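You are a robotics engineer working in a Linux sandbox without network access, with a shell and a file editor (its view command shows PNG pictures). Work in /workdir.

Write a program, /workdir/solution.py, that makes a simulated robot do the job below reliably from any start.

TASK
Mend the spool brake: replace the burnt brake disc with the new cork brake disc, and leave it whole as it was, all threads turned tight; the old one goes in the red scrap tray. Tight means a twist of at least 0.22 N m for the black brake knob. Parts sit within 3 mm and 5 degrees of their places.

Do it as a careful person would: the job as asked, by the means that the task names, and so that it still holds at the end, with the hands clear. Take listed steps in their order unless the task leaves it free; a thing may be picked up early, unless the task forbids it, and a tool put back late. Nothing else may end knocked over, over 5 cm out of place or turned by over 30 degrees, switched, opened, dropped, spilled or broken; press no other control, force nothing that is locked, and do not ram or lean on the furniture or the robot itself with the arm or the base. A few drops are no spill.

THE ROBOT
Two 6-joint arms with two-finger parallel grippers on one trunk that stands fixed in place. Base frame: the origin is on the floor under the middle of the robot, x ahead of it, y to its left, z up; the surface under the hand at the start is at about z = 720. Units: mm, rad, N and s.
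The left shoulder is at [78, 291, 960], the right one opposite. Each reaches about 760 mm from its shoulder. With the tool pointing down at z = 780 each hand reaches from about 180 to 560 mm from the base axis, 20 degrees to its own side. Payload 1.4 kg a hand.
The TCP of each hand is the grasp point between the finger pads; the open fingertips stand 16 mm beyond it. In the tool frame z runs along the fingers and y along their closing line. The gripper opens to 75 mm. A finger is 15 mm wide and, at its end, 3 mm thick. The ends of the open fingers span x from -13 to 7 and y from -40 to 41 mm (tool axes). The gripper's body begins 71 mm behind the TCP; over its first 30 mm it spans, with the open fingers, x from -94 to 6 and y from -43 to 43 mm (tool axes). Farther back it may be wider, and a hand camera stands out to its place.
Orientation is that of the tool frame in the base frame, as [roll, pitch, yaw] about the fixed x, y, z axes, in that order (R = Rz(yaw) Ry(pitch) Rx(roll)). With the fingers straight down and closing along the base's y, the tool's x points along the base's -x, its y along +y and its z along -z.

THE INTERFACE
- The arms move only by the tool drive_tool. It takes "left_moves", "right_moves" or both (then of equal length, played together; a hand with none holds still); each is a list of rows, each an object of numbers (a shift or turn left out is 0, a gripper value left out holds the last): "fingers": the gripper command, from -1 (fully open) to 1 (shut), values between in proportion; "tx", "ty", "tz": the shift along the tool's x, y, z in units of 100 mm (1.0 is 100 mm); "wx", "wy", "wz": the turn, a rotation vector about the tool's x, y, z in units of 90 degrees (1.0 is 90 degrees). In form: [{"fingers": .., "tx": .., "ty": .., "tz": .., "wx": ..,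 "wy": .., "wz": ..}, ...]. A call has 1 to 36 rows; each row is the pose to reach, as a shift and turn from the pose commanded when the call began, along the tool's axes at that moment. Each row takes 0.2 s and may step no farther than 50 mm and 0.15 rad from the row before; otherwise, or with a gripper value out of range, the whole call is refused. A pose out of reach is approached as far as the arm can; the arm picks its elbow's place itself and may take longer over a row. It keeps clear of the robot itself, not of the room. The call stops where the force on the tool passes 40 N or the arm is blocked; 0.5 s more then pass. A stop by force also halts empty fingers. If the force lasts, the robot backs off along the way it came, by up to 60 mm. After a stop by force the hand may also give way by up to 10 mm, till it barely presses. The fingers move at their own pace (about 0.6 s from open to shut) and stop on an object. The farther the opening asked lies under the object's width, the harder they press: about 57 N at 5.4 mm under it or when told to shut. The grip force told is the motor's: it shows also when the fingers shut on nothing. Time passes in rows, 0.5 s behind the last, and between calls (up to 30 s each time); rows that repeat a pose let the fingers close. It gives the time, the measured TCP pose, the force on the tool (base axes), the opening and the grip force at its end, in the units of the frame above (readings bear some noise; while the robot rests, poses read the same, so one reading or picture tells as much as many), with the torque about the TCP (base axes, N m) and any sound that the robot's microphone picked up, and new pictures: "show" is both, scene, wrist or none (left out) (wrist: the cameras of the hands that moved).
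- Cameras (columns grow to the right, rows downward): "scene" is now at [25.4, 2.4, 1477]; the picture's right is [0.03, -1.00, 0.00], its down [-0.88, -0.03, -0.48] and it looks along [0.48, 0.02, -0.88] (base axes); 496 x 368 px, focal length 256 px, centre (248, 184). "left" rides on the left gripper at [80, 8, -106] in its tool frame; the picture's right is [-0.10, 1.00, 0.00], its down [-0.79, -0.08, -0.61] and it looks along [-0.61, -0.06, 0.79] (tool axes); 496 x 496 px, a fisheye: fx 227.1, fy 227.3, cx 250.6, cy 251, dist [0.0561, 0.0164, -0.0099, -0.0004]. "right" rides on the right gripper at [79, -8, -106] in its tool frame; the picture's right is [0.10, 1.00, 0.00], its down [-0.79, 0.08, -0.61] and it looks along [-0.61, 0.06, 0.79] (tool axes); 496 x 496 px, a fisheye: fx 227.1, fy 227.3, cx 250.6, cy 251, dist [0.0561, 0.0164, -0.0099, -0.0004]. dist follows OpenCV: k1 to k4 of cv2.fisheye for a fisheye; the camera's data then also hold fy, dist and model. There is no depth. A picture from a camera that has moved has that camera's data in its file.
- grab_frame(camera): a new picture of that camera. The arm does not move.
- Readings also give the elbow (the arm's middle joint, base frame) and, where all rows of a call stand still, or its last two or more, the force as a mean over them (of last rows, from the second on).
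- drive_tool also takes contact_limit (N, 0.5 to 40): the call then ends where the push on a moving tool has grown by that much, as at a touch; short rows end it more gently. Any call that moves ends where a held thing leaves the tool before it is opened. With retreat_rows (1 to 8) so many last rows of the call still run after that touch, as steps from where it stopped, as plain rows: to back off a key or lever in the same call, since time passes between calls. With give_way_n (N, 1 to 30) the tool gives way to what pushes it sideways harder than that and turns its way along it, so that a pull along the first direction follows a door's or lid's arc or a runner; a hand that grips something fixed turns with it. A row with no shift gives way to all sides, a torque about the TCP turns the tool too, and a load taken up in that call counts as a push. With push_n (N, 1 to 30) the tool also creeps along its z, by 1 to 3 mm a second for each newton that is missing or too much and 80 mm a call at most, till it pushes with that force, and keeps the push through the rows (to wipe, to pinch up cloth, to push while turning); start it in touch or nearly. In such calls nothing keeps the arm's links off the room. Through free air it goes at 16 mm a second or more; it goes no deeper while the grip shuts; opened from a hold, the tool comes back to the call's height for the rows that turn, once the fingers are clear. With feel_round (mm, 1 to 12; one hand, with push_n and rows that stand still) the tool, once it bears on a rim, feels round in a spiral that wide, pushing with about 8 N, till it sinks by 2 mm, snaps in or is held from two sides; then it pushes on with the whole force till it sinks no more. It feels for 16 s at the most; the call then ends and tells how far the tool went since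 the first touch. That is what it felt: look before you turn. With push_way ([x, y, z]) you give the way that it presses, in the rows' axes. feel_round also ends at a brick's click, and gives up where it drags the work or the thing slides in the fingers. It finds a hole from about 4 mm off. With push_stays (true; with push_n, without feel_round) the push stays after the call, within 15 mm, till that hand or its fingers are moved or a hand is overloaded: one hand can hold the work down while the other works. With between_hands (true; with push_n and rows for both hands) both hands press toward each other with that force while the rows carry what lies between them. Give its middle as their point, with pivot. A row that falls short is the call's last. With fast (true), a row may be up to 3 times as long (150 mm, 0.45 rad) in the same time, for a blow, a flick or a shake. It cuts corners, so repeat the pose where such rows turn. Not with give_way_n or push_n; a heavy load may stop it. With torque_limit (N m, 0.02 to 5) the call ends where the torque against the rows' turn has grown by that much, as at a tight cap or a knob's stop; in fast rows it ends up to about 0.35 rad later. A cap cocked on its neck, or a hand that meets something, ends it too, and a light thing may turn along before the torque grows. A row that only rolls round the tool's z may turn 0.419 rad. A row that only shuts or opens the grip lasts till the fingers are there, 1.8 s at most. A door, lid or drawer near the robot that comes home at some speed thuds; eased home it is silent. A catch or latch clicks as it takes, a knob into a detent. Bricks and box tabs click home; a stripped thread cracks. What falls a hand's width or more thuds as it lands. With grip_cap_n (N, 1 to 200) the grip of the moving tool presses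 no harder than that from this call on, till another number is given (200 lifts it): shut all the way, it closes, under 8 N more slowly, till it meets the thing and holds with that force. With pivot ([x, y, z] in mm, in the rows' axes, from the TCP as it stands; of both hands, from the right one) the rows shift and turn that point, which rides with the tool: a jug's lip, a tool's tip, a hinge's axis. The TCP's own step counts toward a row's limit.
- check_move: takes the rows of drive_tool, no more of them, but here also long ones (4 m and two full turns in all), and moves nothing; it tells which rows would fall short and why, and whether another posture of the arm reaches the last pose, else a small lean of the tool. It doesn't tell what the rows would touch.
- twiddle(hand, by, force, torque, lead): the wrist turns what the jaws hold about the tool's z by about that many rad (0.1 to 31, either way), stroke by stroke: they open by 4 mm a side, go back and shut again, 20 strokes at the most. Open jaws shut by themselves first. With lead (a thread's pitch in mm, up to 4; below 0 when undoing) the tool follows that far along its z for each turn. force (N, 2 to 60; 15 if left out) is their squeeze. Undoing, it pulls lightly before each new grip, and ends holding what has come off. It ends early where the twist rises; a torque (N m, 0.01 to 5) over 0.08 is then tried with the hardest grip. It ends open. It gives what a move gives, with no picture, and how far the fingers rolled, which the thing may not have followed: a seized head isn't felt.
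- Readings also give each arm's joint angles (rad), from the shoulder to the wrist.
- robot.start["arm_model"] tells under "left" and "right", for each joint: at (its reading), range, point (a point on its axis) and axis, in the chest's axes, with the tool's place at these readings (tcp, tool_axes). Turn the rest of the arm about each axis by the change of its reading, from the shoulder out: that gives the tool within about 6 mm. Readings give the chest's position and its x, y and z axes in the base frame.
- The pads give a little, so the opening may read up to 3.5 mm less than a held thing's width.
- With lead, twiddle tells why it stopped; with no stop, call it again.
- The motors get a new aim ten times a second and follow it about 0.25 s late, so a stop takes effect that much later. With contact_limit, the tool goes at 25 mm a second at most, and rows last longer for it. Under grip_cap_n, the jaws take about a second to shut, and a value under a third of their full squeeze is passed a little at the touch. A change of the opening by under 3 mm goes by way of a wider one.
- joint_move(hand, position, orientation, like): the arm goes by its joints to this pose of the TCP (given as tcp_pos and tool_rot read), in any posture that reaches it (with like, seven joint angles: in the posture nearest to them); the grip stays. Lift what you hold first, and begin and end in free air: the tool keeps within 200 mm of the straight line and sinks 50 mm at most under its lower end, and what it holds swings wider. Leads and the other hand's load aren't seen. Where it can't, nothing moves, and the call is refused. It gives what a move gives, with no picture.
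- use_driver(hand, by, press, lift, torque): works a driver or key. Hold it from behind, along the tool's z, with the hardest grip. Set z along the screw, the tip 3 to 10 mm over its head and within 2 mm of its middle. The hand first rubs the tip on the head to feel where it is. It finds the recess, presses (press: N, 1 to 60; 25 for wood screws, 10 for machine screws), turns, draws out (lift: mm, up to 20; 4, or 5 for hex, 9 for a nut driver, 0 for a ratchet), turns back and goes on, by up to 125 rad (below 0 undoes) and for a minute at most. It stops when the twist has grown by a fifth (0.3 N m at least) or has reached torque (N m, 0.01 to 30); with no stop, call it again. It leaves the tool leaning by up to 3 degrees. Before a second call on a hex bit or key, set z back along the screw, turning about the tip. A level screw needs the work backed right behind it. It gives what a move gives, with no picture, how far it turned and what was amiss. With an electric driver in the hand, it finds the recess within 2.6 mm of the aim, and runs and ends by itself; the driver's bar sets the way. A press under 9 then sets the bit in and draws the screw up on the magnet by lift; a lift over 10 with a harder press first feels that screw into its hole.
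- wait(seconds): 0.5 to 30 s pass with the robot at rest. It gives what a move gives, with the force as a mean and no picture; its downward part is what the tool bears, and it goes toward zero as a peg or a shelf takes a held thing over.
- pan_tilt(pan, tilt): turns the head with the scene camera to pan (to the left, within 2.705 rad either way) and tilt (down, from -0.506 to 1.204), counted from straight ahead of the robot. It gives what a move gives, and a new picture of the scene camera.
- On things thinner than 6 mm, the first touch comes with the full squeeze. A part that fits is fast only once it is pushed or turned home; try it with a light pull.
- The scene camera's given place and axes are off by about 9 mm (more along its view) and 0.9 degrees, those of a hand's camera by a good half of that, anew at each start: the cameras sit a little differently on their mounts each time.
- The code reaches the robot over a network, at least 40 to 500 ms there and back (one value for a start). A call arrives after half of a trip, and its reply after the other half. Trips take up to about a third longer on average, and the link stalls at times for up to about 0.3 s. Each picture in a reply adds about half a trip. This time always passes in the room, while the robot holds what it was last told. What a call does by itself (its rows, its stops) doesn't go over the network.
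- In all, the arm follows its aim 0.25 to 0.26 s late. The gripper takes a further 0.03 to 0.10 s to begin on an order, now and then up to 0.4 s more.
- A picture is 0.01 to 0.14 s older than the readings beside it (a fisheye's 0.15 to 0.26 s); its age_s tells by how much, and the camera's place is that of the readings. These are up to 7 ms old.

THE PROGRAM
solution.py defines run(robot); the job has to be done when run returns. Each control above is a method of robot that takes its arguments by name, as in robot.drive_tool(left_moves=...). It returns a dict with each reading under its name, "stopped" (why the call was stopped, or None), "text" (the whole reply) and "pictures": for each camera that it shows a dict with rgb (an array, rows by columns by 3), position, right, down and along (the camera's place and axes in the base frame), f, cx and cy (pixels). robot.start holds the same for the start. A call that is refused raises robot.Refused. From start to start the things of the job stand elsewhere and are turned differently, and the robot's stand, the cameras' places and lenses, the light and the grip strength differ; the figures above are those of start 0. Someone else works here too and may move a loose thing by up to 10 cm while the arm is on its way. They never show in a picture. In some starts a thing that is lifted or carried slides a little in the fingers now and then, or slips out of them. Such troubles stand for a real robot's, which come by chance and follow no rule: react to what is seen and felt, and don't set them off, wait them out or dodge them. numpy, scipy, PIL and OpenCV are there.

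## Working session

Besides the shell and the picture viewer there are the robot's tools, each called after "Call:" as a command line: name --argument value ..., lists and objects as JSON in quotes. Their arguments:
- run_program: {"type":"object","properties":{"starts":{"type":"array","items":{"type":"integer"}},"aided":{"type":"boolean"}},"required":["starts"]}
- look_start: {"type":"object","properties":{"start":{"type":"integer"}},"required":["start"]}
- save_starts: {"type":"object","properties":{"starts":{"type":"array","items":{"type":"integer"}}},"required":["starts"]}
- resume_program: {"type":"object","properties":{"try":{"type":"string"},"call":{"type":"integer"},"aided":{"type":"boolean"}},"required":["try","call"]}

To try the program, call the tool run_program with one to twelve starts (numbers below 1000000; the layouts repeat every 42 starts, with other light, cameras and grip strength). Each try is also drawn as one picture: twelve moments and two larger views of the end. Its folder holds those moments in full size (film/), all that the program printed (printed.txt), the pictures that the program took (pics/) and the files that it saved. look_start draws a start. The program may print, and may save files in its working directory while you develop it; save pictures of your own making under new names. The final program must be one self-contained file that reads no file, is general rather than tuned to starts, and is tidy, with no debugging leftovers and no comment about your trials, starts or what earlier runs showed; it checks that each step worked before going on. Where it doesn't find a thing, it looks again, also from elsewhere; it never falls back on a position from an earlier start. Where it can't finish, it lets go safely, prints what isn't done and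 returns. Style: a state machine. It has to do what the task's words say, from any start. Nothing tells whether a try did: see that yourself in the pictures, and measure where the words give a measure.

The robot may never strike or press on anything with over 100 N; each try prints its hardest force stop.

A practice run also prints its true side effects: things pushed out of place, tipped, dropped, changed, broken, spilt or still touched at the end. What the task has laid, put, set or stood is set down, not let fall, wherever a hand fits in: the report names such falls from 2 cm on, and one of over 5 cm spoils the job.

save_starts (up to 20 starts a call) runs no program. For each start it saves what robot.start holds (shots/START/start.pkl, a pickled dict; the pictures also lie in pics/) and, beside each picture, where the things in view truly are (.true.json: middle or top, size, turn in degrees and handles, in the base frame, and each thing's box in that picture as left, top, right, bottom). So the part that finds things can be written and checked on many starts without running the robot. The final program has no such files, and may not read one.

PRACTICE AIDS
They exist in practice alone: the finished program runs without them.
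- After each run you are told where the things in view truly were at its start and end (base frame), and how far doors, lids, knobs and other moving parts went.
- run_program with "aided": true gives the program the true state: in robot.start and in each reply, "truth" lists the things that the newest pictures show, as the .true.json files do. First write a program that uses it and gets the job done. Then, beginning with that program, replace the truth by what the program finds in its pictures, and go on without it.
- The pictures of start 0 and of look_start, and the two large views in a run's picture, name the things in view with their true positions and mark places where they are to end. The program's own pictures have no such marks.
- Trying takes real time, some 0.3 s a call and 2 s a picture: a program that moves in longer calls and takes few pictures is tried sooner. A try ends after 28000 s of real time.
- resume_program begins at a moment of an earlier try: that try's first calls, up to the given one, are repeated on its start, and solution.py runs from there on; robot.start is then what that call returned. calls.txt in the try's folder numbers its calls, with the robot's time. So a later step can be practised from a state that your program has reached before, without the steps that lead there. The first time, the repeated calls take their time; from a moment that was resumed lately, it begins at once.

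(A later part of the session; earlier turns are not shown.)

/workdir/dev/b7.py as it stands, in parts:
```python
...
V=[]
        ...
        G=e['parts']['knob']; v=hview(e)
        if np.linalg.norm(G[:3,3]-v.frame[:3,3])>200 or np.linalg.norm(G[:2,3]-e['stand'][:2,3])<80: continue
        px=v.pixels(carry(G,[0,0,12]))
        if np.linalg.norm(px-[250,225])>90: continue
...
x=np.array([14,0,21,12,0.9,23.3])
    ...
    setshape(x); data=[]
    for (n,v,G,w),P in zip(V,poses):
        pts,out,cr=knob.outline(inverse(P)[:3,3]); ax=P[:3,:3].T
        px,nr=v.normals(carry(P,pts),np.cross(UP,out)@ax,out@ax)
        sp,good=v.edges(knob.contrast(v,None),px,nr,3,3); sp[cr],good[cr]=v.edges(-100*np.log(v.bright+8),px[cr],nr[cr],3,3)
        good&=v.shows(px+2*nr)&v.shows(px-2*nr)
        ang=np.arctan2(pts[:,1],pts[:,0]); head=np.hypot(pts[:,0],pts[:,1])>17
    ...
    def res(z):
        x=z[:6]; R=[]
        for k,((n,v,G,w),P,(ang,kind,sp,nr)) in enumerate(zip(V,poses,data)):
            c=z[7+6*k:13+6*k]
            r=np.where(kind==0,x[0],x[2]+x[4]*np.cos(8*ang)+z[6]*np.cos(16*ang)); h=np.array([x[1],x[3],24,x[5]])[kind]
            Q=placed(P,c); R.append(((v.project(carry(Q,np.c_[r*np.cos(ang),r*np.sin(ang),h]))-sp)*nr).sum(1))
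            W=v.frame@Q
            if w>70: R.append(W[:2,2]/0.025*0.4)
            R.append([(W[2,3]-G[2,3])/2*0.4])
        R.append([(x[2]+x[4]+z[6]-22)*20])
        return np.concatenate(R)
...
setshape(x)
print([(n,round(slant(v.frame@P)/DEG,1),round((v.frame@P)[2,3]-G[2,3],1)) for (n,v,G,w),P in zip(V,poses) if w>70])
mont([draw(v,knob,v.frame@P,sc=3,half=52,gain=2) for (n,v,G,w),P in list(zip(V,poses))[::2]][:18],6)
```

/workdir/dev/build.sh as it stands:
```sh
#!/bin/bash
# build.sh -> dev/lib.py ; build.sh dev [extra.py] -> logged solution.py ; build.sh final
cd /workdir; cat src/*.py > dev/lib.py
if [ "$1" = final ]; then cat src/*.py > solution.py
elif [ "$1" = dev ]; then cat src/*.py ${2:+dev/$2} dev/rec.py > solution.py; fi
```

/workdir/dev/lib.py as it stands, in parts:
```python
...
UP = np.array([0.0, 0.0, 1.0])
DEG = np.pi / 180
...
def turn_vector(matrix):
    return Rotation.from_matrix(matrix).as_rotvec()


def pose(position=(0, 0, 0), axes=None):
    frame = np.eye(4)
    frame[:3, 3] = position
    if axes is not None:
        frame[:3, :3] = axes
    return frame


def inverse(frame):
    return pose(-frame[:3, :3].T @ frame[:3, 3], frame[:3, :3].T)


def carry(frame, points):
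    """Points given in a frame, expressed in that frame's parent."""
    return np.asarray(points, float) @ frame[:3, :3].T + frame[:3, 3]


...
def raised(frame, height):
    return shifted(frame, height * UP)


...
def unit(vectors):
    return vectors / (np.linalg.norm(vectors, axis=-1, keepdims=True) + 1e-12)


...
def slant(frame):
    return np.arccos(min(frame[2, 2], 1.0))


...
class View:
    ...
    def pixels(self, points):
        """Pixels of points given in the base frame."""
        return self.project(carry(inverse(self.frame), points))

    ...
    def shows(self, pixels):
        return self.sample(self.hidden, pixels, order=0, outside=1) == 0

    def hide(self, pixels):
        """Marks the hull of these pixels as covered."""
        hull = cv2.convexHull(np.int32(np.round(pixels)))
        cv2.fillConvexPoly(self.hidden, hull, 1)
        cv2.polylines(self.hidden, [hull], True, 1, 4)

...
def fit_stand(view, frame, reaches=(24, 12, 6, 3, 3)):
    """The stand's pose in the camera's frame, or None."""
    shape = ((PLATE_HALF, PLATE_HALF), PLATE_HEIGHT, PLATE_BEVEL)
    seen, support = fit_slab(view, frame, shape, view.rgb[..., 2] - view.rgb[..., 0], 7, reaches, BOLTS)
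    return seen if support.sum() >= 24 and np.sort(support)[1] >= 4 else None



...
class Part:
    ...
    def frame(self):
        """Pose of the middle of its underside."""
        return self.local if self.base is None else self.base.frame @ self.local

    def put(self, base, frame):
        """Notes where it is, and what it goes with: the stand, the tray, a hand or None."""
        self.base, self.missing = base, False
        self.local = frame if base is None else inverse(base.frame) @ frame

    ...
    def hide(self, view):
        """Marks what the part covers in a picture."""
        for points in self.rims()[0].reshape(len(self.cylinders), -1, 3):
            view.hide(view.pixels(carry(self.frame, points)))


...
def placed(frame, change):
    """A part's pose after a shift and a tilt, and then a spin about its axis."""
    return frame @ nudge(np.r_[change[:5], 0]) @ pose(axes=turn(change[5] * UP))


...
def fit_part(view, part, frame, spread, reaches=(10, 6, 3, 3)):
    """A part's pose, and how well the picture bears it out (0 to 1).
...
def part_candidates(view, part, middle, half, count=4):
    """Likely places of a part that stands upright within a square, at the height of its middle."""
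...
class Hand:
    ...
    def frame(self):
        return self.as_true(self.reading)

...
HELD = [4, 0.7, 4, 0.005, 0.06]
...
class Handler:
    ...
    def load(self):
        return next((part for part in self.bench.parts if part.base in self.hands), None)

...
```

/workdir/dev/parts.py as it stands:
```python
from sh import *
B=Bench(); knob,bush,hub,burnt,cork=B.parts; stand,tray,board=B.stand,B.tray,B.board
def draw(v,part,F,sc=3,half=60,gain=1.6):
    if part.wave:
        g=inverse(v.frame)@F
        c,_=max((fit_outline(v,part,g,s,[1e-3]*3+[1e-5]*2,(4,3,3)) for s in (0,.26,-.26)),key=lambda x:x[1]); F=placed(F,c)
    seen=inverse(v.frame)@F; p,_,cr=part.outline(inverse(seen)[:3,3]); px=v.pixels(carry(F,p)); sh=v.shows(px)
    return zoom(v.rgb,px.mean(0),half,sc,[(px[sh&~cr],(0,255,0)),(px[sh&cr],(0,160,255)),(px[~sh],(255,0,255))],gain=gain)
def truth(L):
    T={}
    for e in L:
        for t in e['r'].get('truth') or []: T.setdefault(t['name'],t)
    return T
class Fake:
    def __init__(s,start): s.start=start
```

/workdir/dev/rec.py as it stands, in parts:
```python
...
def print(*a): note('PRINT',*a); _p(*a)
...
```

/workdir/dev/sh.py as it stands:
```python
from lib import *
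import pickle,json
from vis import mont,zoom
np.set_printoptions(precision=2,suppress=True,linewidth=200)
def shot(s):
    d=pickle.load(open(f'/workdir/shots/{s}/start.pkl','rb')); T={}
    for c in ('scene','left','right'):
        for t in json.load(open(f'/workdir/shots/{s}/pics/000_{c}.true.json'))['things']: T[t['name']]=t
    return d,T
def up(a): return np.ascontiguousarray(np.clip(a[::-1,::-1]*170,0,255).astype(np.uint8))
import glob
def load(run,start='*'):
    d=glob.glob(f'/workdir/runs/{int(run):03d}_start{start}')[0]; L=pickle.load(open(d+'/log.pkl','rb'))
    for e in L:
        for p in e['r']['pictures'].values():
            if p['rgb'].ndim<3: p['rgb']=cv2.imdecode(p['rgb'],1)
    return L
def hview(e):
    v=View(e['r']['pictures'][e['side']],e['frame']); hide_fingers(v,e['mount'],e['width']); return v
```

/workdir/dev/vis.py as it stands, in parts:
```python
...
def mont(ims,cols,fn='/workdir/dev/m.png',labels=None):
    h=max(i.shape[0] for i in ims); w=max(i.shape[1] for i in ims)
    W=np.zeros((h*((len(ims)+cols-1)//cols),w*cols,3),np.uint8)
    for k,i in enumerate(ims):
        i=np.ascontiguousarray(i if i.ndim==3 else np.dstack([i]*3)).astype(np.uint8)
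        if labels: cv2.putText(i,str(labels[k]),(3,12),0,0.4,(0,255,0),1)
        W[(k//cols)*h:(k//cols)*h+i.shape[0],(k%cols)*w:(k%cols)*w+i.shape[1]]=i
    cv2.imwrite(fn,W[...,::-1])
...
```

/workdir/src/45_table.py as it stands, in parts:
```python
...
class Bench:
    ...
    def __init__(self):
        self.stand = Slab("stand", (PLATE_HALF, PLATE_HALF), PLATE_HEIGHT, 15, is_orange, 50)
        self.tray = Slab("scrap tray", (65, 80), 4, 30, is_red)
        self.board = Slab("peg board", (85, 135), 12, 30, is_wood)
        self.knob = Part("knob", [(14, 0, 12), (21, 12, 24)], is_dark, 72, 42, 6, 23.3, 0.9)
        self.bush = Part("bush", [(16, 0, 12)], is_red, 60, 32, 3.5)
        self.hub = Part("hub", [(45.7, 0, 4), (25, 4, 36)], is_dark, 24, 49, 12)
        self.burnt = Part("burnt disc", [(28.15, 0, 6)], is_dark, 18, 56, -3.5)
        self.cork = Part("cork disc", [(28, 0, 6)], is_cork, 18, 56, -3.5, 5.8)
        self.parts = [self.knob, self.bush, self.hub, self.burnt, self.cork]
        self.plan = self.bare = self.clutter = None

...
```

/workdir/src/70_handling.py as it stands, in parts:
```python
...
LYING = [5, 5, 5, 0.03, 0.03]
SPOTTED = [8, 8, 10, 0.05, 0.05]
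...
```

View /workdir/dev/m.png

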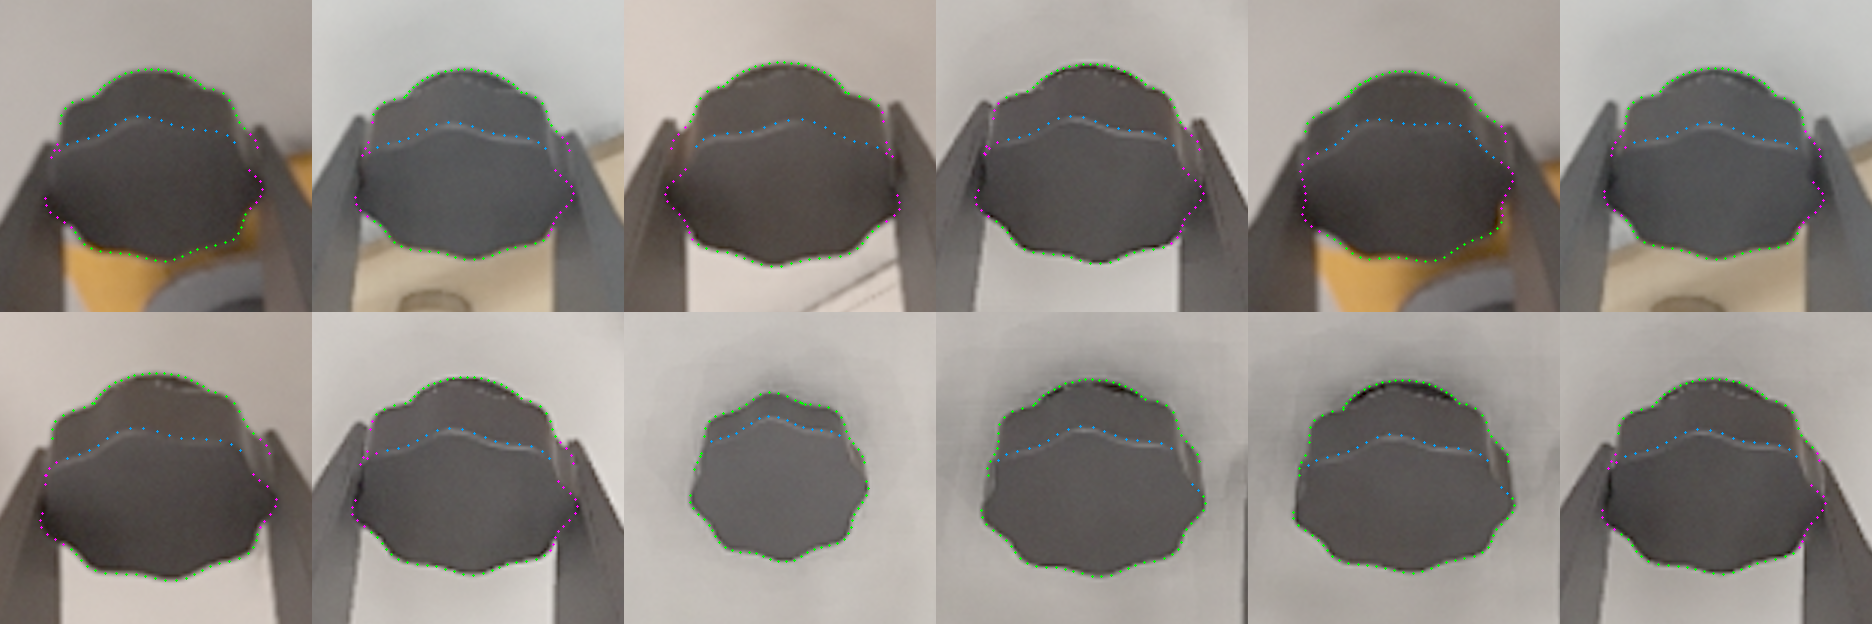

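```bash
cd /workdir/dev; cat >> parts.py <<'E'
def cview(e,held=True):
    """view corrected by the stand, with the held part hidden in a copy"""
    v=hview(e); T=v.frame@inverse(e['mount'])
    for P in B.parts:
        p=e['parts'].get(P.name)
        if p is not None and e['width']<70 and np.linalg.norm(p[:3,3]-T[:3,3])<40: P.put(None,p); P.hide(v)
    seen=fit_stand(v,e['stand'])
    if seen is None: return None,None
    w=hview(e); D=e['stand']@inverse(seen)@inverse(w.frame); w.frame=e['stand']@inverse(seen); return w,D
def true_rel(e,name):
    T={t['name']:t for t in e['r'].get('truth') or []}
    if name not in T or 'orange spindle stand' not in T: return None,None
    return np.array(T[name]['centre'])-np.r_[T['orange spindle stand']['centre'][:2],720],T[name].get('tilt')
E
python - <<'E'
s=open('b7.py').read()
s=s.replace("        if np.linalg.norm(G[:3,3]-v.frame[:3,3])>200 or np.linalg.norm(G[:2,3]-e['stand'][:2,3])<80: continue\n",
"""        if np.linalg.norm(G[:3,3]-v.frame[:3,3])>200: continue
        if np.linalg.norm(G[:2,3]-e['stand'][:2,3])<80:
            t,_=true_rel(e,'black brake knob')
            if t is None or t[2]!=84 or e['width']<70: continue
            v,D=cview(e)
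            if v is None: continue
            V.append((f'{run} {s} {i}',v,raised(e['stand'],72),99)); continue
""")
s=s.replace("            if w>70: R.append(W[:2,2]/0.025*0.4)\n            R.append([(W[2,3]-G[2,3])/2*0.4])","            if w>70: R.append(W[:2,2]/(0.008 if w==99 else 0.04)*0.4)\n            R.append((W[:3,3]-G[:3,3])/(0.6 if w==99 else 5)*0.4)")
s=s.replace("h=np.array([x[1],x[3],24,x[5]])","h=np.array([x[1],x[3],z[6]+24,x[5]])").replace("+z[6]*np.cos(16*ang)","").replace("R.append([(x[2]+x[4]+z[6]-22)*20])","R.append([(x[2]-21)*3])")
s=s[:s.index("print([(n,round")]+"""
for (n,v,G,w),P in zip(V,poses):
    if w>70:
        W=v.frame@P; f=unit(v.frame[:3,2]*[1,1,0]); r=np.cross(f,UP); print(n,w==99,'tilt fwd %.1f right %.1f'%(W[:3,2]@f/DEG,W[:3,2]@r/DEG),'d',np.round([(W[:3,3]-G[:3,3])@a for a in (f,r,UP)],1),end=' | ' )
"""
open('b7.py','w').write(s)
E
python b7.py | fold -w 4000
```

```text
81
[14.92 -0.53 21.12 11.48  0.99 23.56 -0.52] 0.19930610558100517
[14.99 -0.42 21.1  11.6   1.   23.53 -0.48] 0.1857820135213992
[15.01 -0.4  21.09 11.67  1.01 23.54 -0.47] 0.18463358301796406
[15.03 -0.38 21.09 11.72  1.01 23.56 -0.48] 0.18582719436425693
13 42 4 True tilt fwd -0.4 right 0.7 d [ 1.1 -0.2 -1.9] | 13 42 5 True tilt fwd 0.4 right 1.1 d [ 0.3 -0.4 -0.9] | 13 42 6 True tilt fwd 0.2 right 0.4 d [ 0.4  0.2 -0.6] | 13 42 7 True tilt fwd -0.2 right 0.7 d [ 0.3  0.4 -0.3] | 13 42 8 True tilt fwd -0.5 right -0.0 d [-0.8  0.  -0.4] | 13 42 9 True tilt fwd -0.1 right 0.9 d [ 0.2  0.2 -0.2] | 13 42 10 True tilt fwd -1.3 right 0.2 d [ 0.6 -0.4 -0.8] | 13 42 64 False tilt fwd -1.1 right 1.1 d [-0.7 -1.2 -0.2] | 13 64 4 True tilt fwd -0.5 right 0.3 d [ 0.4  0.2 -0.2] | 13 64 5 True tilt fwd -0.4 right 0.6 d [0.2 0.3 0.3] | 13 64 6 True tilt fwd -0.3 right 0.5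 d [0.2 0.4 0.3] | 13 64 7 True tilt fwd -0.5 right 0.3 d [0.2 0.3 0.2] | 13 64 8 True tilt fwd -0.4 right 0.2 d [-0.1  0.5  0.6] | 13 64 9 True tilt fwd -0.4 right 0.1 d [0.  0.4 0.4] | 13 64 10 True tilt fwd -0.5 right -0.1 d [-0.4 -0.5  0.3] | 13 64 11 True tilt fwd -0.2 right 0.3 d [-0.1  0.6  0.7] | 13 64 12 True tilt fwd -0.9 right -0.1 d [-0.2  0.2  0. ] | 13 64 66 False tilt fwd -2.6 right 1.4 d [ 1.5 -1.2  0.1] | 13 75 4 True tilt fwd 0.2 right 0.4 d [ 0.5  0.6 -1.1] | 13 75 5 True tilt fwd 0.1 right 0.0 d [-0.8  0.2  0.1] | 13 75 6 True tilt fwd 0.3 right 0.2 d [-0.8 -0.  -0.1] | 13 75 7 True tilt fwd 0.1 right 0.4 d [-1.1 -0.2  0.2] | 13 75 8 True tilt fwd 0.1 right 0.2 d [-1.1  0.   0.5] | 13 75 9 True tilt fwd 0.2 right 0.1 d [-0.8  0.   0.7] | 13 75 10 True tilt fwd -0.0 right 0.3 d [-1.   0.1  0.4] | 13 75 11 True tilt fwd -0.2 right 0.4 d [-0.5 -0.4  0.6] | 13 75 65 False tilt fwd -0.9 right 2.1 d [ 0.5 -0.5  0.1] | 13 51 5 True tilt fwd -0.5 right -0.0 d [ 0.   0.2 -0.5] | 13 51 6 True tilt fwd -0.5 right -0.1 d [-0.1  0.1 -0. ] | 13 51 7 True tilt fwd -0.5 right 0.2 d [-0.3 -0.1  0.4] | 13 51 8 True tilt fwd -1.2 right -0.4 d [ 2.3 -1.8 -0.9] | 13 51 9 True tilt fwd -0.5 right -0.3 d [-0.2 -0.1  0.3] | 13 51 10 True tilt fwd 0.2 right 0.3 d [-0.9  0.8  0.9] | 13 51 64 False tilt fwd -1.6 right -2.7 d [0.8 3.  0.3] | 14 42 6 True tilt fwd 0.2 right 0.6 d [ 0.4 -0.1 -0.9] | 14 42 7 True tilt fwd 0.1 right 0.7 d [ 0.5  0.2 -0.7] | 14 42 8 True tilt fwd -0.0 right 1.0 d [ 0.3  0.5 -0.2] | 14 42 9 True tilt fwd -0.7 right 0.5 d [-0.5 -0.  -0.7] | 14 42 10 True tilt fwd -0.1 right 0.6 d [ 0.1  0.2 -0.2] | 14 42 11 True tilt fwd -1.5 right 0.3 d [ 0.7 -0.4 -1. ] | 14 42 65 False tilt fwd -1.6 right 1.5 d [ 1.6 -1.3 -1. ] | 14 64 7 True tilt fwd -0.4 right 0.5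 d [ 0.3  0.  -0.1] | 14 64 8 True tilt fwd -0.4 right 0.4 d [0.3 0.5 0.2] | 14 64 9 True tilt fwd -0.7 right 0.6 d [ 0.8  0.3 -0.1] | 14 64 10 True tilt fwd -0.4 right 0.1 d [0.1 0.6 0.5] | 14 64 11 True tilt fwd -0.3 right 0.0 d [-0.3  0.6  0.7] | 14 64 12 True tilt fwd -0.4 right -0.2 d [-0.2 -0.5  0.1] | 14 64 13 True tilt fwd -0.2 right 0.0 d [-0.3  0.6  0.8] | 14 64 14 True tilt fwd -1.0 right 0.1 d [-0.5  0.3  0.1] | 14 64 68 False tilt fwd -3.0 right 1.6 d [ 2.  -2.4  0.1] | 14 75 6 True tilt fwd 0.4 right 0.3 d [ 0.1  0.3 -0.8] | 14 75 7 True tilt fwd 0.0 right 0.3 d [-0.4 -0.1 -0.4] | 14 75 8 True tilt fwd 0.1 right 0.5 d [-0.6  0.   0.2] | 14 75 9 True tilt fwd -0.8 right -0.0 d [-0.8  0.1  0.7] | 14 75 10 True tilt fwd -0.2 right 0.2 d [-0.9  0.1  0.4] | 14 75 11 True tilt fwd -0.1 right 0.2 d [-0.3 -0.4  0.5] | 14 75 63 False tilt fwd -0.4 right 1.2 d [-0.5 -0.4  0.9] | 14 51 8 True tilt fwd -0.3 right -0.2 d [ 0.1 -0.1 -0.4] | 14 51 9 True tilt fwd -0.4 right -0.1 d [-0.4  0.3  0.1] | 14 51 10 True tilt fwd -0.5 right 0.1 d [-0.1  0.   0. ] | 14 51 11 True tilt fwd -0.4 right 0.1 d [-0.3 -0.   0.4] | 14 51 12 True tilt fwd -0.8 right -0.5 d [ 2.  -1.2 -0.5] | 14 51 13 True tilt fwd -0.5 right -0.3 d [-0.2  0.   0.2] | 14 51 14 True tilt fwd 0.1 right 0.1 d [-0.9  0.8  1. ] | 14 51 68 False tilt fwd -1.7 right -2.6 d [1.5 2.9 0.7] | 14 51 200 False tilt fwd -1.7 right -2.7 d [ 1.  -2.6 -0.6] | 14 51 201 False tilt fwd -2.5 right -2.6 d [ 2.4 -0.2 -1.9] | 14 51 202 False tilt fwd -2.8 right -2.5 d [ 2. -2. -1.] | 14 51 203 False tilt fwd -3.0 righ
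t -2.2 d [ 2.4 -0.2  0.7] | 14 51 204 False tilt fwd -3.0 right -2.4 d [ 2.3 -0.2 -0.6] | 14 51 205 False tilt fwd -2.9 right -2.2 d [ 1.6  0.4 -0.7] | 14 51 307 True tilt fwd 0.1 right 1.0 d [ 0.1 -0.2 -0.6] | 
```

```bash
cd /workdir; python - <<'E'
p='/workdir/src/45_table.py'; s=open(p).read()
s=s.replace('[(14, 0, 12), (21, 12, 24)], is_dark, 72, 42, 6, 23.3, 0.9)','[(14.3, 0.3, 12), (21, 11.8, 23.5)], is_dark, 72, 42, 6, 23.5, 1.0)'); open(p,'w').write(s)
E
dev/build.sh; cd dev; cat > b8.py <<'E'
from parts import *
import sys
np.set_printoptions(precision=1,suppress=True,linewidth=200,sign=' ',floatmode='fixed')
NAMES={'knob':'black brake knob','bush':'red spring bush','hub':'grey spool hub','burnt disc':'burnt brake disc','cork disc':'new cork brake disc'}
HT={'knob':24,'bush':12,'hub':36,'burnt disc':6,'cork disc':6}
def local_truth(L,part,idx):
    D=[]
    for i in idx:
        e=L[i]
        if 'side' not in e: continue
        t,tilt=true_rel(e,NAMES[part.name]); v,_=cview(e)
        if t is None or v is None or np.linalg.norm(t[:2])>30: continue
        D.append((i,v.frame@inverse(e['mount']),t+e['stand'][:3,3],tilt)); G=inverse(e['frame']@inverse(e['mount']))@e['parts'][part.name]
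    def res(c):
        F=placed(G,np.r_[c,0]); return np.concatenate([np.r_[(carry(H@F,[0,0,HT[part.name]/2])-t)/1.0,(slant(H@F)/DEG-tilt)/0.5] for i,H,t,tilt in D])
    sol=min((least_squares(res,[0,0,0,0,a],loss='soft_l1') for a in (-.1,0,.1)),key=lambda s:s.cost)
    return placed(G,np.r_[sol.x,0]),np.std(sol.fun)
def lean(F): return np.arcsin(inverse(F)[0,2])/DEG
def check(run,s,part,idx,show=()):
    L=load(run,s); F,sd=local_truth(L,part,idx); print(run,s,part.name,'true local',F[:3,3],'lean %.1f'%lean(F),'side %.1f'%(F[1,2]/DEG),'sd %.2f'%sd)
    ims=[];out=[]
    for i in idx:
        e=L[i]
        if 'side' not in e: continue
        v=hview(e); H=e['frame']@inverse(e['mount'])
        R,q=fit_part(v,part,placed(H@F,np.array([1.5,0,-1.5,0,0.03,0])),HELD); R0=inverse(H)@R
        out.append('%d z%d q%.2f %s %.1f'%(i,R[2,3]-720,q,(inverse(F)@R0)[:3,3],lean(R0)-lean(F)))
        if i in show: ims.append(draw(v,part,R,sc=2,half=80,gain=1.3))
    print(' | '.join(out)); return ims
if __name__=='__main__':
    ims=check(14,51,knob,range(207,229),(207,208,216))
    ims+=check(14,51,cork,range(105,118),(105,106,116))
    ims+=check(14,51,cork,range(132,152),(137,))
    ims+=check(14,42,cork,range(112,121),(112,113,115))
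    mont(ims,5)
E
python b8.py
```

```text
14 51 knob true local [ 6.0 -0.5 26.1] lean 13.5 side 2.8 sd 0.63
207 z31 q0.96 [ 0.2 -0.4  0.7] -0.3 | 208 z102 q0.98 [ 0.3 -0.3  0.6] -0.4 | 209 z98 q0.84 [-0.4 -0.4  1.0] 0.2 | 210 z92 q0.92 [-0.1 -0.3  0.9] -0.2 | 211 z94 q0.96 [ 0.3 -0.4  0.5] -0.3 | 213 z88 q0.78 [-0.6 -0.3  1.1] 0.5 | 214 z87 q0.72 [-0.4 -0.5  1.2] 0.1 | 215 z87 q0.74 [-0.3 -0.3  0.9] 0.3 | 216 z87 q0.73 [ 0.2 -0.4  0.8] -0.2 | 217 z86 q0.84 [ 0.2 -0.2  0.6] -0.1 | 218 z82 q0.74 [-0.1 -0.4  0.8] 0.1 | 219 z83 q0.88 [ 0.3 -0.4  0.7] -0.8 | 223 z92 q0.76 [-0.4 -0.4  1.1] -0.1 | 224 z87 q0.80 [ 0.1 -0.4  0.8] -0.3 | 225 z84 q0.77 [-0.4 -0.5  1.1] -0.1 | 226 z88 q0.76 [ 0.1 -0.3  0.8] -0.3 | 227 z87 q0.76 [-0.7 -0.3  1.2] 0.0 | 228 z82 q0.73 [-0.2 -0.4  1.1] -0.9
14 51 cork disc true local [  2.4   0.4  16.1] lean 0.5 side 0.5 sd 0.65
105 z38 q0.64 [ 4.4  0.5 -6.1] -6.2 | 106 z103 q0.92 [-0.7 -0.3  0.8] 1.0 | 107 z87 q0.94 [-0.7 -0.3  0.8] 0.9 | 108 z84 q0.95 [-0.6 -0.3  0.7] 0.8 | 109 z88 q0.95 [-0.7 -0.2  0.8] 0.9 | 110 z88 q0.94 [-0.7 -0.3  0.9] 0.9 | 111 z82 q0.94 [-0.6 -0.3  0.7] 0.8 | 113 z96 q0.95 [-0.8 -0.3  0.9] 1.0 | 114 z91 q0.90 [-0.9 -0.2  1.0] 1.2 | 115 z87 q0.95 [-0.7 -0.3  0.8] 1.0 | 116 z67 q0.87 [-0.1 -0.2 -0.1] 0.3 | 117 z28 q0.71 [ 1.3  0.1 -2.2] -0.7
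14 51 cork disc true local [ 2.0 -0.2 16.8] lean 0.7 side -1.1 sd 0.56
132 z95 q0.92 [-1.0  0.3  1.3] 0.9 | 133 z92 q0.91 [-1.0  0.3  1.3] 0.8 | 134 z86 q0.92 [-1.0  0.3  1.3] 0.6 | 135 z73 q0.89 [-0.9  0.4  1.2] 0.4 | 136 z66 q0.88 [-0.2  0.5  0.1] -0.3 | 137 z25 q0.77 [ 0.6  0.8 -1.3] -0.5 | 139 z94 q0.92 [-0.7  0.3  0.8] 0.3 | 140 z90 q0.92 [-1.2  0.4  1.4] 0.9 | 141 z89 q0.92 [-1.3  0.5  1.6] 1.0 | 142 z87 q0.92 [-1.1  0.5  1.3] 0.8 | 143 z70 q0.90 [-0.5  0.6  0.4] 0.1 | 144 z24 q0.79 [ 0.7  0.6 -1.5] -0.3 | 146 z95 q0.87 [-1.0  0.3  1.3] 0.8 | 147 z94 q0.91 [-1.2  0.4  1.5] 1.0 | 148 z84 q0.93 [-1.3  0.4  1.7] 1.0 | 149 z85 q0.95 [-1.0  0.4  1.3] 0.7 | 150 z86 q0.92 [-0.8  0.3  1.0] 0.5 | 151 z72 q0.92 [-1.1  0.4  1.4] 0.7
14 42 cork disc true local [-0.1  0.6 17.7] lean 14.2 side -2.5 sd 0.45
112 z54 q0.69 [-2.4 -0.7  1.9] 1.2 | 113 z94 q0.82 [-0.4 -0.4 -0.5] 1.4 | 114 z88 q0.85 [-1.0 -0.7  0.1] 1.6 | 115 z79 q0.84 [-1.3 -0.8  0.4] 1.6 | 116 z78 q0.84 [-0.8 -0.9 -0.2] 1.4 | 117 z65 q0.87 [-0.1 -0.6 -0.7] 1.7 | 118 z62 q0.87 [-0.1 -0.6 -0.9] 1.4 | 119 z59 q0.89 [-0.3 -0.6 -0.6] 1.2 | 120 z23 q0.57 [ 2.0 -1.2 -4.2] -5.2
```

View /workdir/dev/m.png

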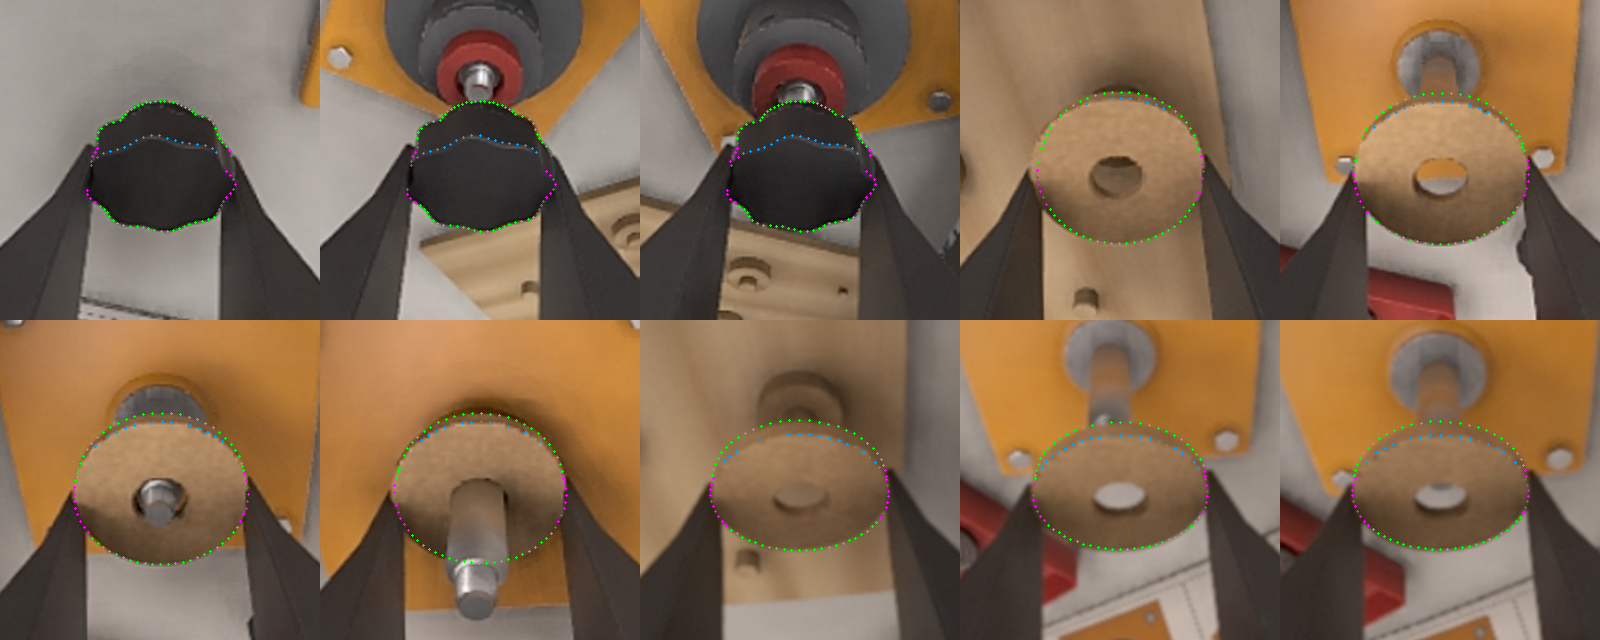

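```bash
cd /workdir; sed -i 's/^HELD = .*/HELD = [4, 1, 4, 0.04, 0.06]/; s/^SLID = .*/SLID = [9, 1, 9, 0.06, 0.25]/' src/70_handling.py; dev/build.sh; cd dev; python - <<'E'
s=open('b8.py').read()
s=s.replace("placed(H@F,np.array([1.5,0,-1.5,0,0.03,0]))","placed(H@F,np.array([1.5,0.5,-1.5,0.04,0.03,0]))")
s=s.replace("'%d z%d q%.2f %s %.1f'%(i,R[2,3]-720,q,(inverse(F)@R0)[:3,3],lean(R0)-lean(F))","'%d q%.2f %s %s'%(i,q,(inverse(F)@R0)[:3,3],turn_vector((inverse(F)@R0)[:3,:3])[:2]/DEG)")
open('b8.py','w').write(s)
E
python - <<'E'
from b8 import *
check(14,51,knob,range(207,219)); check(14,51,cork,range(105,112)); check(14,51,hub,range(170,179)); check(14,51,bush,range(188,198))
E
cat > b5.py <<'E'
from parts import *
ims=[];lab=[];out=[]
for d in sorted(glob.glob('/workdir/runs/01[24]_start*')):
    run,s=d.split('/')[-1].split('_start'); L=load(run,s); T=truth(L); c=np.array(T['new cork brake disc']['centre'])-[0,0,3]; st=np.array(T['orange spindle stand']['centre'])
    n=0
    for i,e in enumerate(L):
        if 'side' not in e or e['width']<70: continue
        v=hview(e); g=c+(np.r_[(e['stand'][:3,3]-st)[:2],0] if 'stand' in e else 0)
        t=[t for t in e['r']['truth'] if 'cork' in t['name']]
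        if not t or abs(t[0]['centre'][2]-745)>1: continue
        px=v.pixels(g); dist=np.linalg.norm(g-v.frame[:3,3])
        if not v.shows(px[None])[0] or dist>290 or np.linalg.norm(px-[250,225])>130 or n>=7: continue
        n+=1
        fits=[fit_part(v,cork,pose(p),SPOTTED) for p in part_candidates(v,cork,g,130)]
        good=[(q,F) for F,q in fits if np.linalg.norm((F[:3,3]-g)[:2])<28]; bad=[q for F,q in fits if np.linalg.norm((F[:3,3]-g)[:2])>=28]
        q,F=max(good,key=lambda x:x[0],default=(0,pose(g)))
        F2,q2=fit_part(v,cork,F,LYING)
        out.append('%s %d d%d q%.2f/%.2f z%.1f/%.1f sl%.1f bad%.2f'%(s,i,dist,q,q2,F[2,3],F2[2,3],slant(F2)/DEG,max(bad,default=0)))
        if dist<200: ims.append(draw(v,cork,F2,sc=2,half=60)); lab.append(f'{s} {i} q{q2:.2f}')
print(' | '.join(out))
mont(ims[:24],8,labels=lab)
E
python b5.py
```

```text
14 51 knob true local [ 6.1 -0.4 26.1] lean 13.8 side 2.7 sd 0.49
207 q0.96 [ 0.1 -0.2  0.8] [ 1.2 -0.5] | 208 q0.98 [ 0.1 -0.2  0.8] [ 1.0 -0.5] | 209 q0.85 [-0.4 -0.3  1.1] [ 0.7 -0.1] | 210 q0.92 [-0.1  0.0  1.0] [ 1.5 -0.5] | 211 q0.96 [ 0.3 -0.2  0.7] [ 1.0 -0.5] | 213 q0.79 [-0.6 -0.2  1.2] [ 0.9  0.1] | 214 q0.75 [-0.4 -0.4  1.2] [ 0.8 -0.2] | 215 q0.74 [-0.4 -0.1  1.0] [ 1.1 -0.1] | 216 q0.72 [ 0.2 -0.3  0.8] [ 0.4 -0.6] | 217 q0.84 [ 0.2 -0.1  0.7] [ 1.1 -0.5] | 218 q0.74 [-0.1 -0.2  0.8] [ 1.4 -0.4]
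14 51 cork disc true local [  3.8   0.4  14.8] lean 0.5 side 0.5 sd 1.25
105 q0.69 [ 4.9  0.5 -6.3] [ 3.8 -4.7] | 106 q0.91 [ 1.1 -0.4 -0.9] [ 1.9  0.6] | 107 q0.94 [ 0.7 -0.2 -0.4] [ 1.3  0.8] | 108 q0.95 [ 0.9 -0.2 -0.6] [ 1.4  0.7] | 109 q0.94 [ 0.7 -0.2 -0.4] [ 1.4  0.8] | 110 q0.94 [ 0.7 -0.2 -0.4] [ 1.5  0.8] | 111 q0.93 [ 0.7 -0.2 -0.3] [ 1.5  0.8]
14 51 hub true local [-0.3  1.3 30.2] lean 0.4 side 1.5 sd 1.39
170 q1.00 [-1.4 -1.2  0.4] [ 1.8  0.1] | 171 q0.99 [-1.4 -1.2  0.4] [ 1.8 -0.1] | 172 q0.99 [-1.4 -1.2  0.3] [ 2.0 -0.2] | 173 q0.96 [-1.4 -1.2  0.4] [ 2.0 -0.4] | 174 q0.99 [-1.4 -1.2  0.4] [ 1.9 -0.4] | 175 q1.00 [-1.4 -1.2  0.4] [ 1.9 -0.0] | 176 q1.00 [-1.5 -1.2  0.4] [ 1.8  0.7] | 177 q1.00 [-1.4 -1.2  0.4] [ 1.8  0.1] | 178 q0.93 [-1.3 -1.1  0.9] [ 1.7 -0.3]
14 51 bush true local [ 2.4 -0.2 19.5] lean 12.5 side 0.1 sd 0.94
188 q1.00 [ 1.7  0.3 -1.3] [ 0.3 -0.1] | 189 q0.99 [ 1.6  0.3 -1.4] [ 0.9 -0.9] | 190 q0.98 [ 0.6  0.1 -0.5] [ 0.1  0.3] | 191 q0.98 [ 1.4  0.3 -1.2] [ 0.7 -0.8] | 192 q0.99 [ 1.1  0.3 -1.0] [ 0.5 -0.4] | 193 q1.00 [-1.5  0.0  1.1] [ 0.4  0.4] | 194 q1.00 [-0.8  0.1  0.5] [ 0.3 -0.6] | 195 q1.00 [-0.7  0.1  0.4] [ 0.7 -0.9] | 196 q1.00 [-1.0  0.1  0.7] [ 0.9  0.1] | 197 q0.91 [ 0.2  0.2  0.2] [ 0.3  0.4]
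44 5 d236 q0.74/0.73 z738.8/738.4 sl5.3 bad0.32 | 44 6 d182 q0.80/0.80 z738.6/739.4 sl3.8 bad0.30 | 45 5 d236 q0.75/0.74 z743.7/743.9 sl0.5 bad0.28 | 45 6 d180 q0.67/0.67 z746.8/747.0 sl4.6 bad0.35 | 50 5 d235 q0.73/0.73 z750.5/750.9 sl5.0 bad0.29 | 50 6 d179 q0.76/0.65 z742.0/741.5 sl2.1 bad0.24 | 51 5 d281 q0.84/0.82 z739.2/739.7 sl4.6 bad0.36 | 56 5 d283 q0.82/0.82 z746.7/753.2 sl2.6 bad0.36 | 57 5 d281 q0.63/0.63 z764.8/766.5 sl14.2 bad0.37 | 59 5 d236 q0.69/0.70 z749.0/749.6 sl4.8 bad0.36 | 59 6 d179 q0.66/0.68 z745.3/745.4 sl8.7 bad0.32 | 64 5 d236 q0.75/0.69 z732.3/733.2 sl6.1 bad0.29 | 64 6 d180 q0.72/0.58 z735.7/735.9 sl6.8 bad0.31 | 77 5 d235 q0.68/0.62 z762.0/762.4 sl3.4 bad0.33 | 77 6 d179 q0.56/0.66 z751.1/755.7 sl4.0 bad0.27 | 42 5 d275 q0.90/0.86 z762.0/763.0 sl6.0 bad0.31 | 42 105 d176 q0.68/0.66 z745.5/746.0 sl4.8 bad0.17 | 42 106 d159 q0.63/0.62 z743.8/744.2 sl3.8 bad0.21 | 42 107 d147 q0.61/0.61 z741.4/741.2 sl2.1 bad0.27 | 42 108 d144 q0.66/0.66 z741.7/741.6 sl3.0 bad0.25 | 42 109 d145 q0.68/0.66 z741.6/742.0 sl2.8 bad0.25 | 42 110 d146 q0.67/0.68 z742.3/742.3 sl3.1 bad0.29 | 51 5 d269 q0.91/0.91 z757.3/757.6 sl2.6 bad0.27 | 51 101 d179 q0.70/0.73 z738.3/734.8 sl3.1 bad0.18 | 51 102 d159 q0.59/0.66 z731.8/728.7 sl5.1 bad0.18 | 51 103 d144 q0.72/0.64 z732.9/732.8 sl6.6 bad0.11 | 64 5 d264 q0.76/0.77 z756.7/756.9 sl7.8 bad0.30 | 64 105 d172 q0.55/0.58 z734.4/734.6 sl4.2 bad0.32 | 64 106 d155 q0.75/0.79 z734.8/734.9 sl2.8 bad0.45 | 64 107 d152 q0.60/0.77 z732.9/733.3 sl2.5 bad0.31 | 64 108 d143 q0.69/0.69 z731.9/731.5 sl6.0 bad0.27 | 64 111 d267 q0.79/0.80 z758.3/759.2 sl8.9 bad0.31 | 64 112 d170 q0.58/0.59 z733.0/733.3 sl3.2 bad0.26 | 75 98 d170 q0.78/0.79 z748.6/748.7 sl5.2 bad0.22 | 75 99 d151 q0.27/0.26 z744.6/745.3 sl3.5 bad0.27 | 75 103 d166 q0.69/0.69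 z748.4/748.5 sl5.8 bad0.27 | 75 104 d150 q0.33/0.33 z743.0/745.2 sl7.4 bad0.21 | 75 108 d165 q0.57/0.62 z743.2/747.0 sl1.6 bad0.26 | 75 109 d150 q0.24/0.27 z742.0/744.5 sl5.8 bad0.26 | 75 113 d166 q0.60/0.63 z741.9/747.8 sl4.7 bad0.19
```

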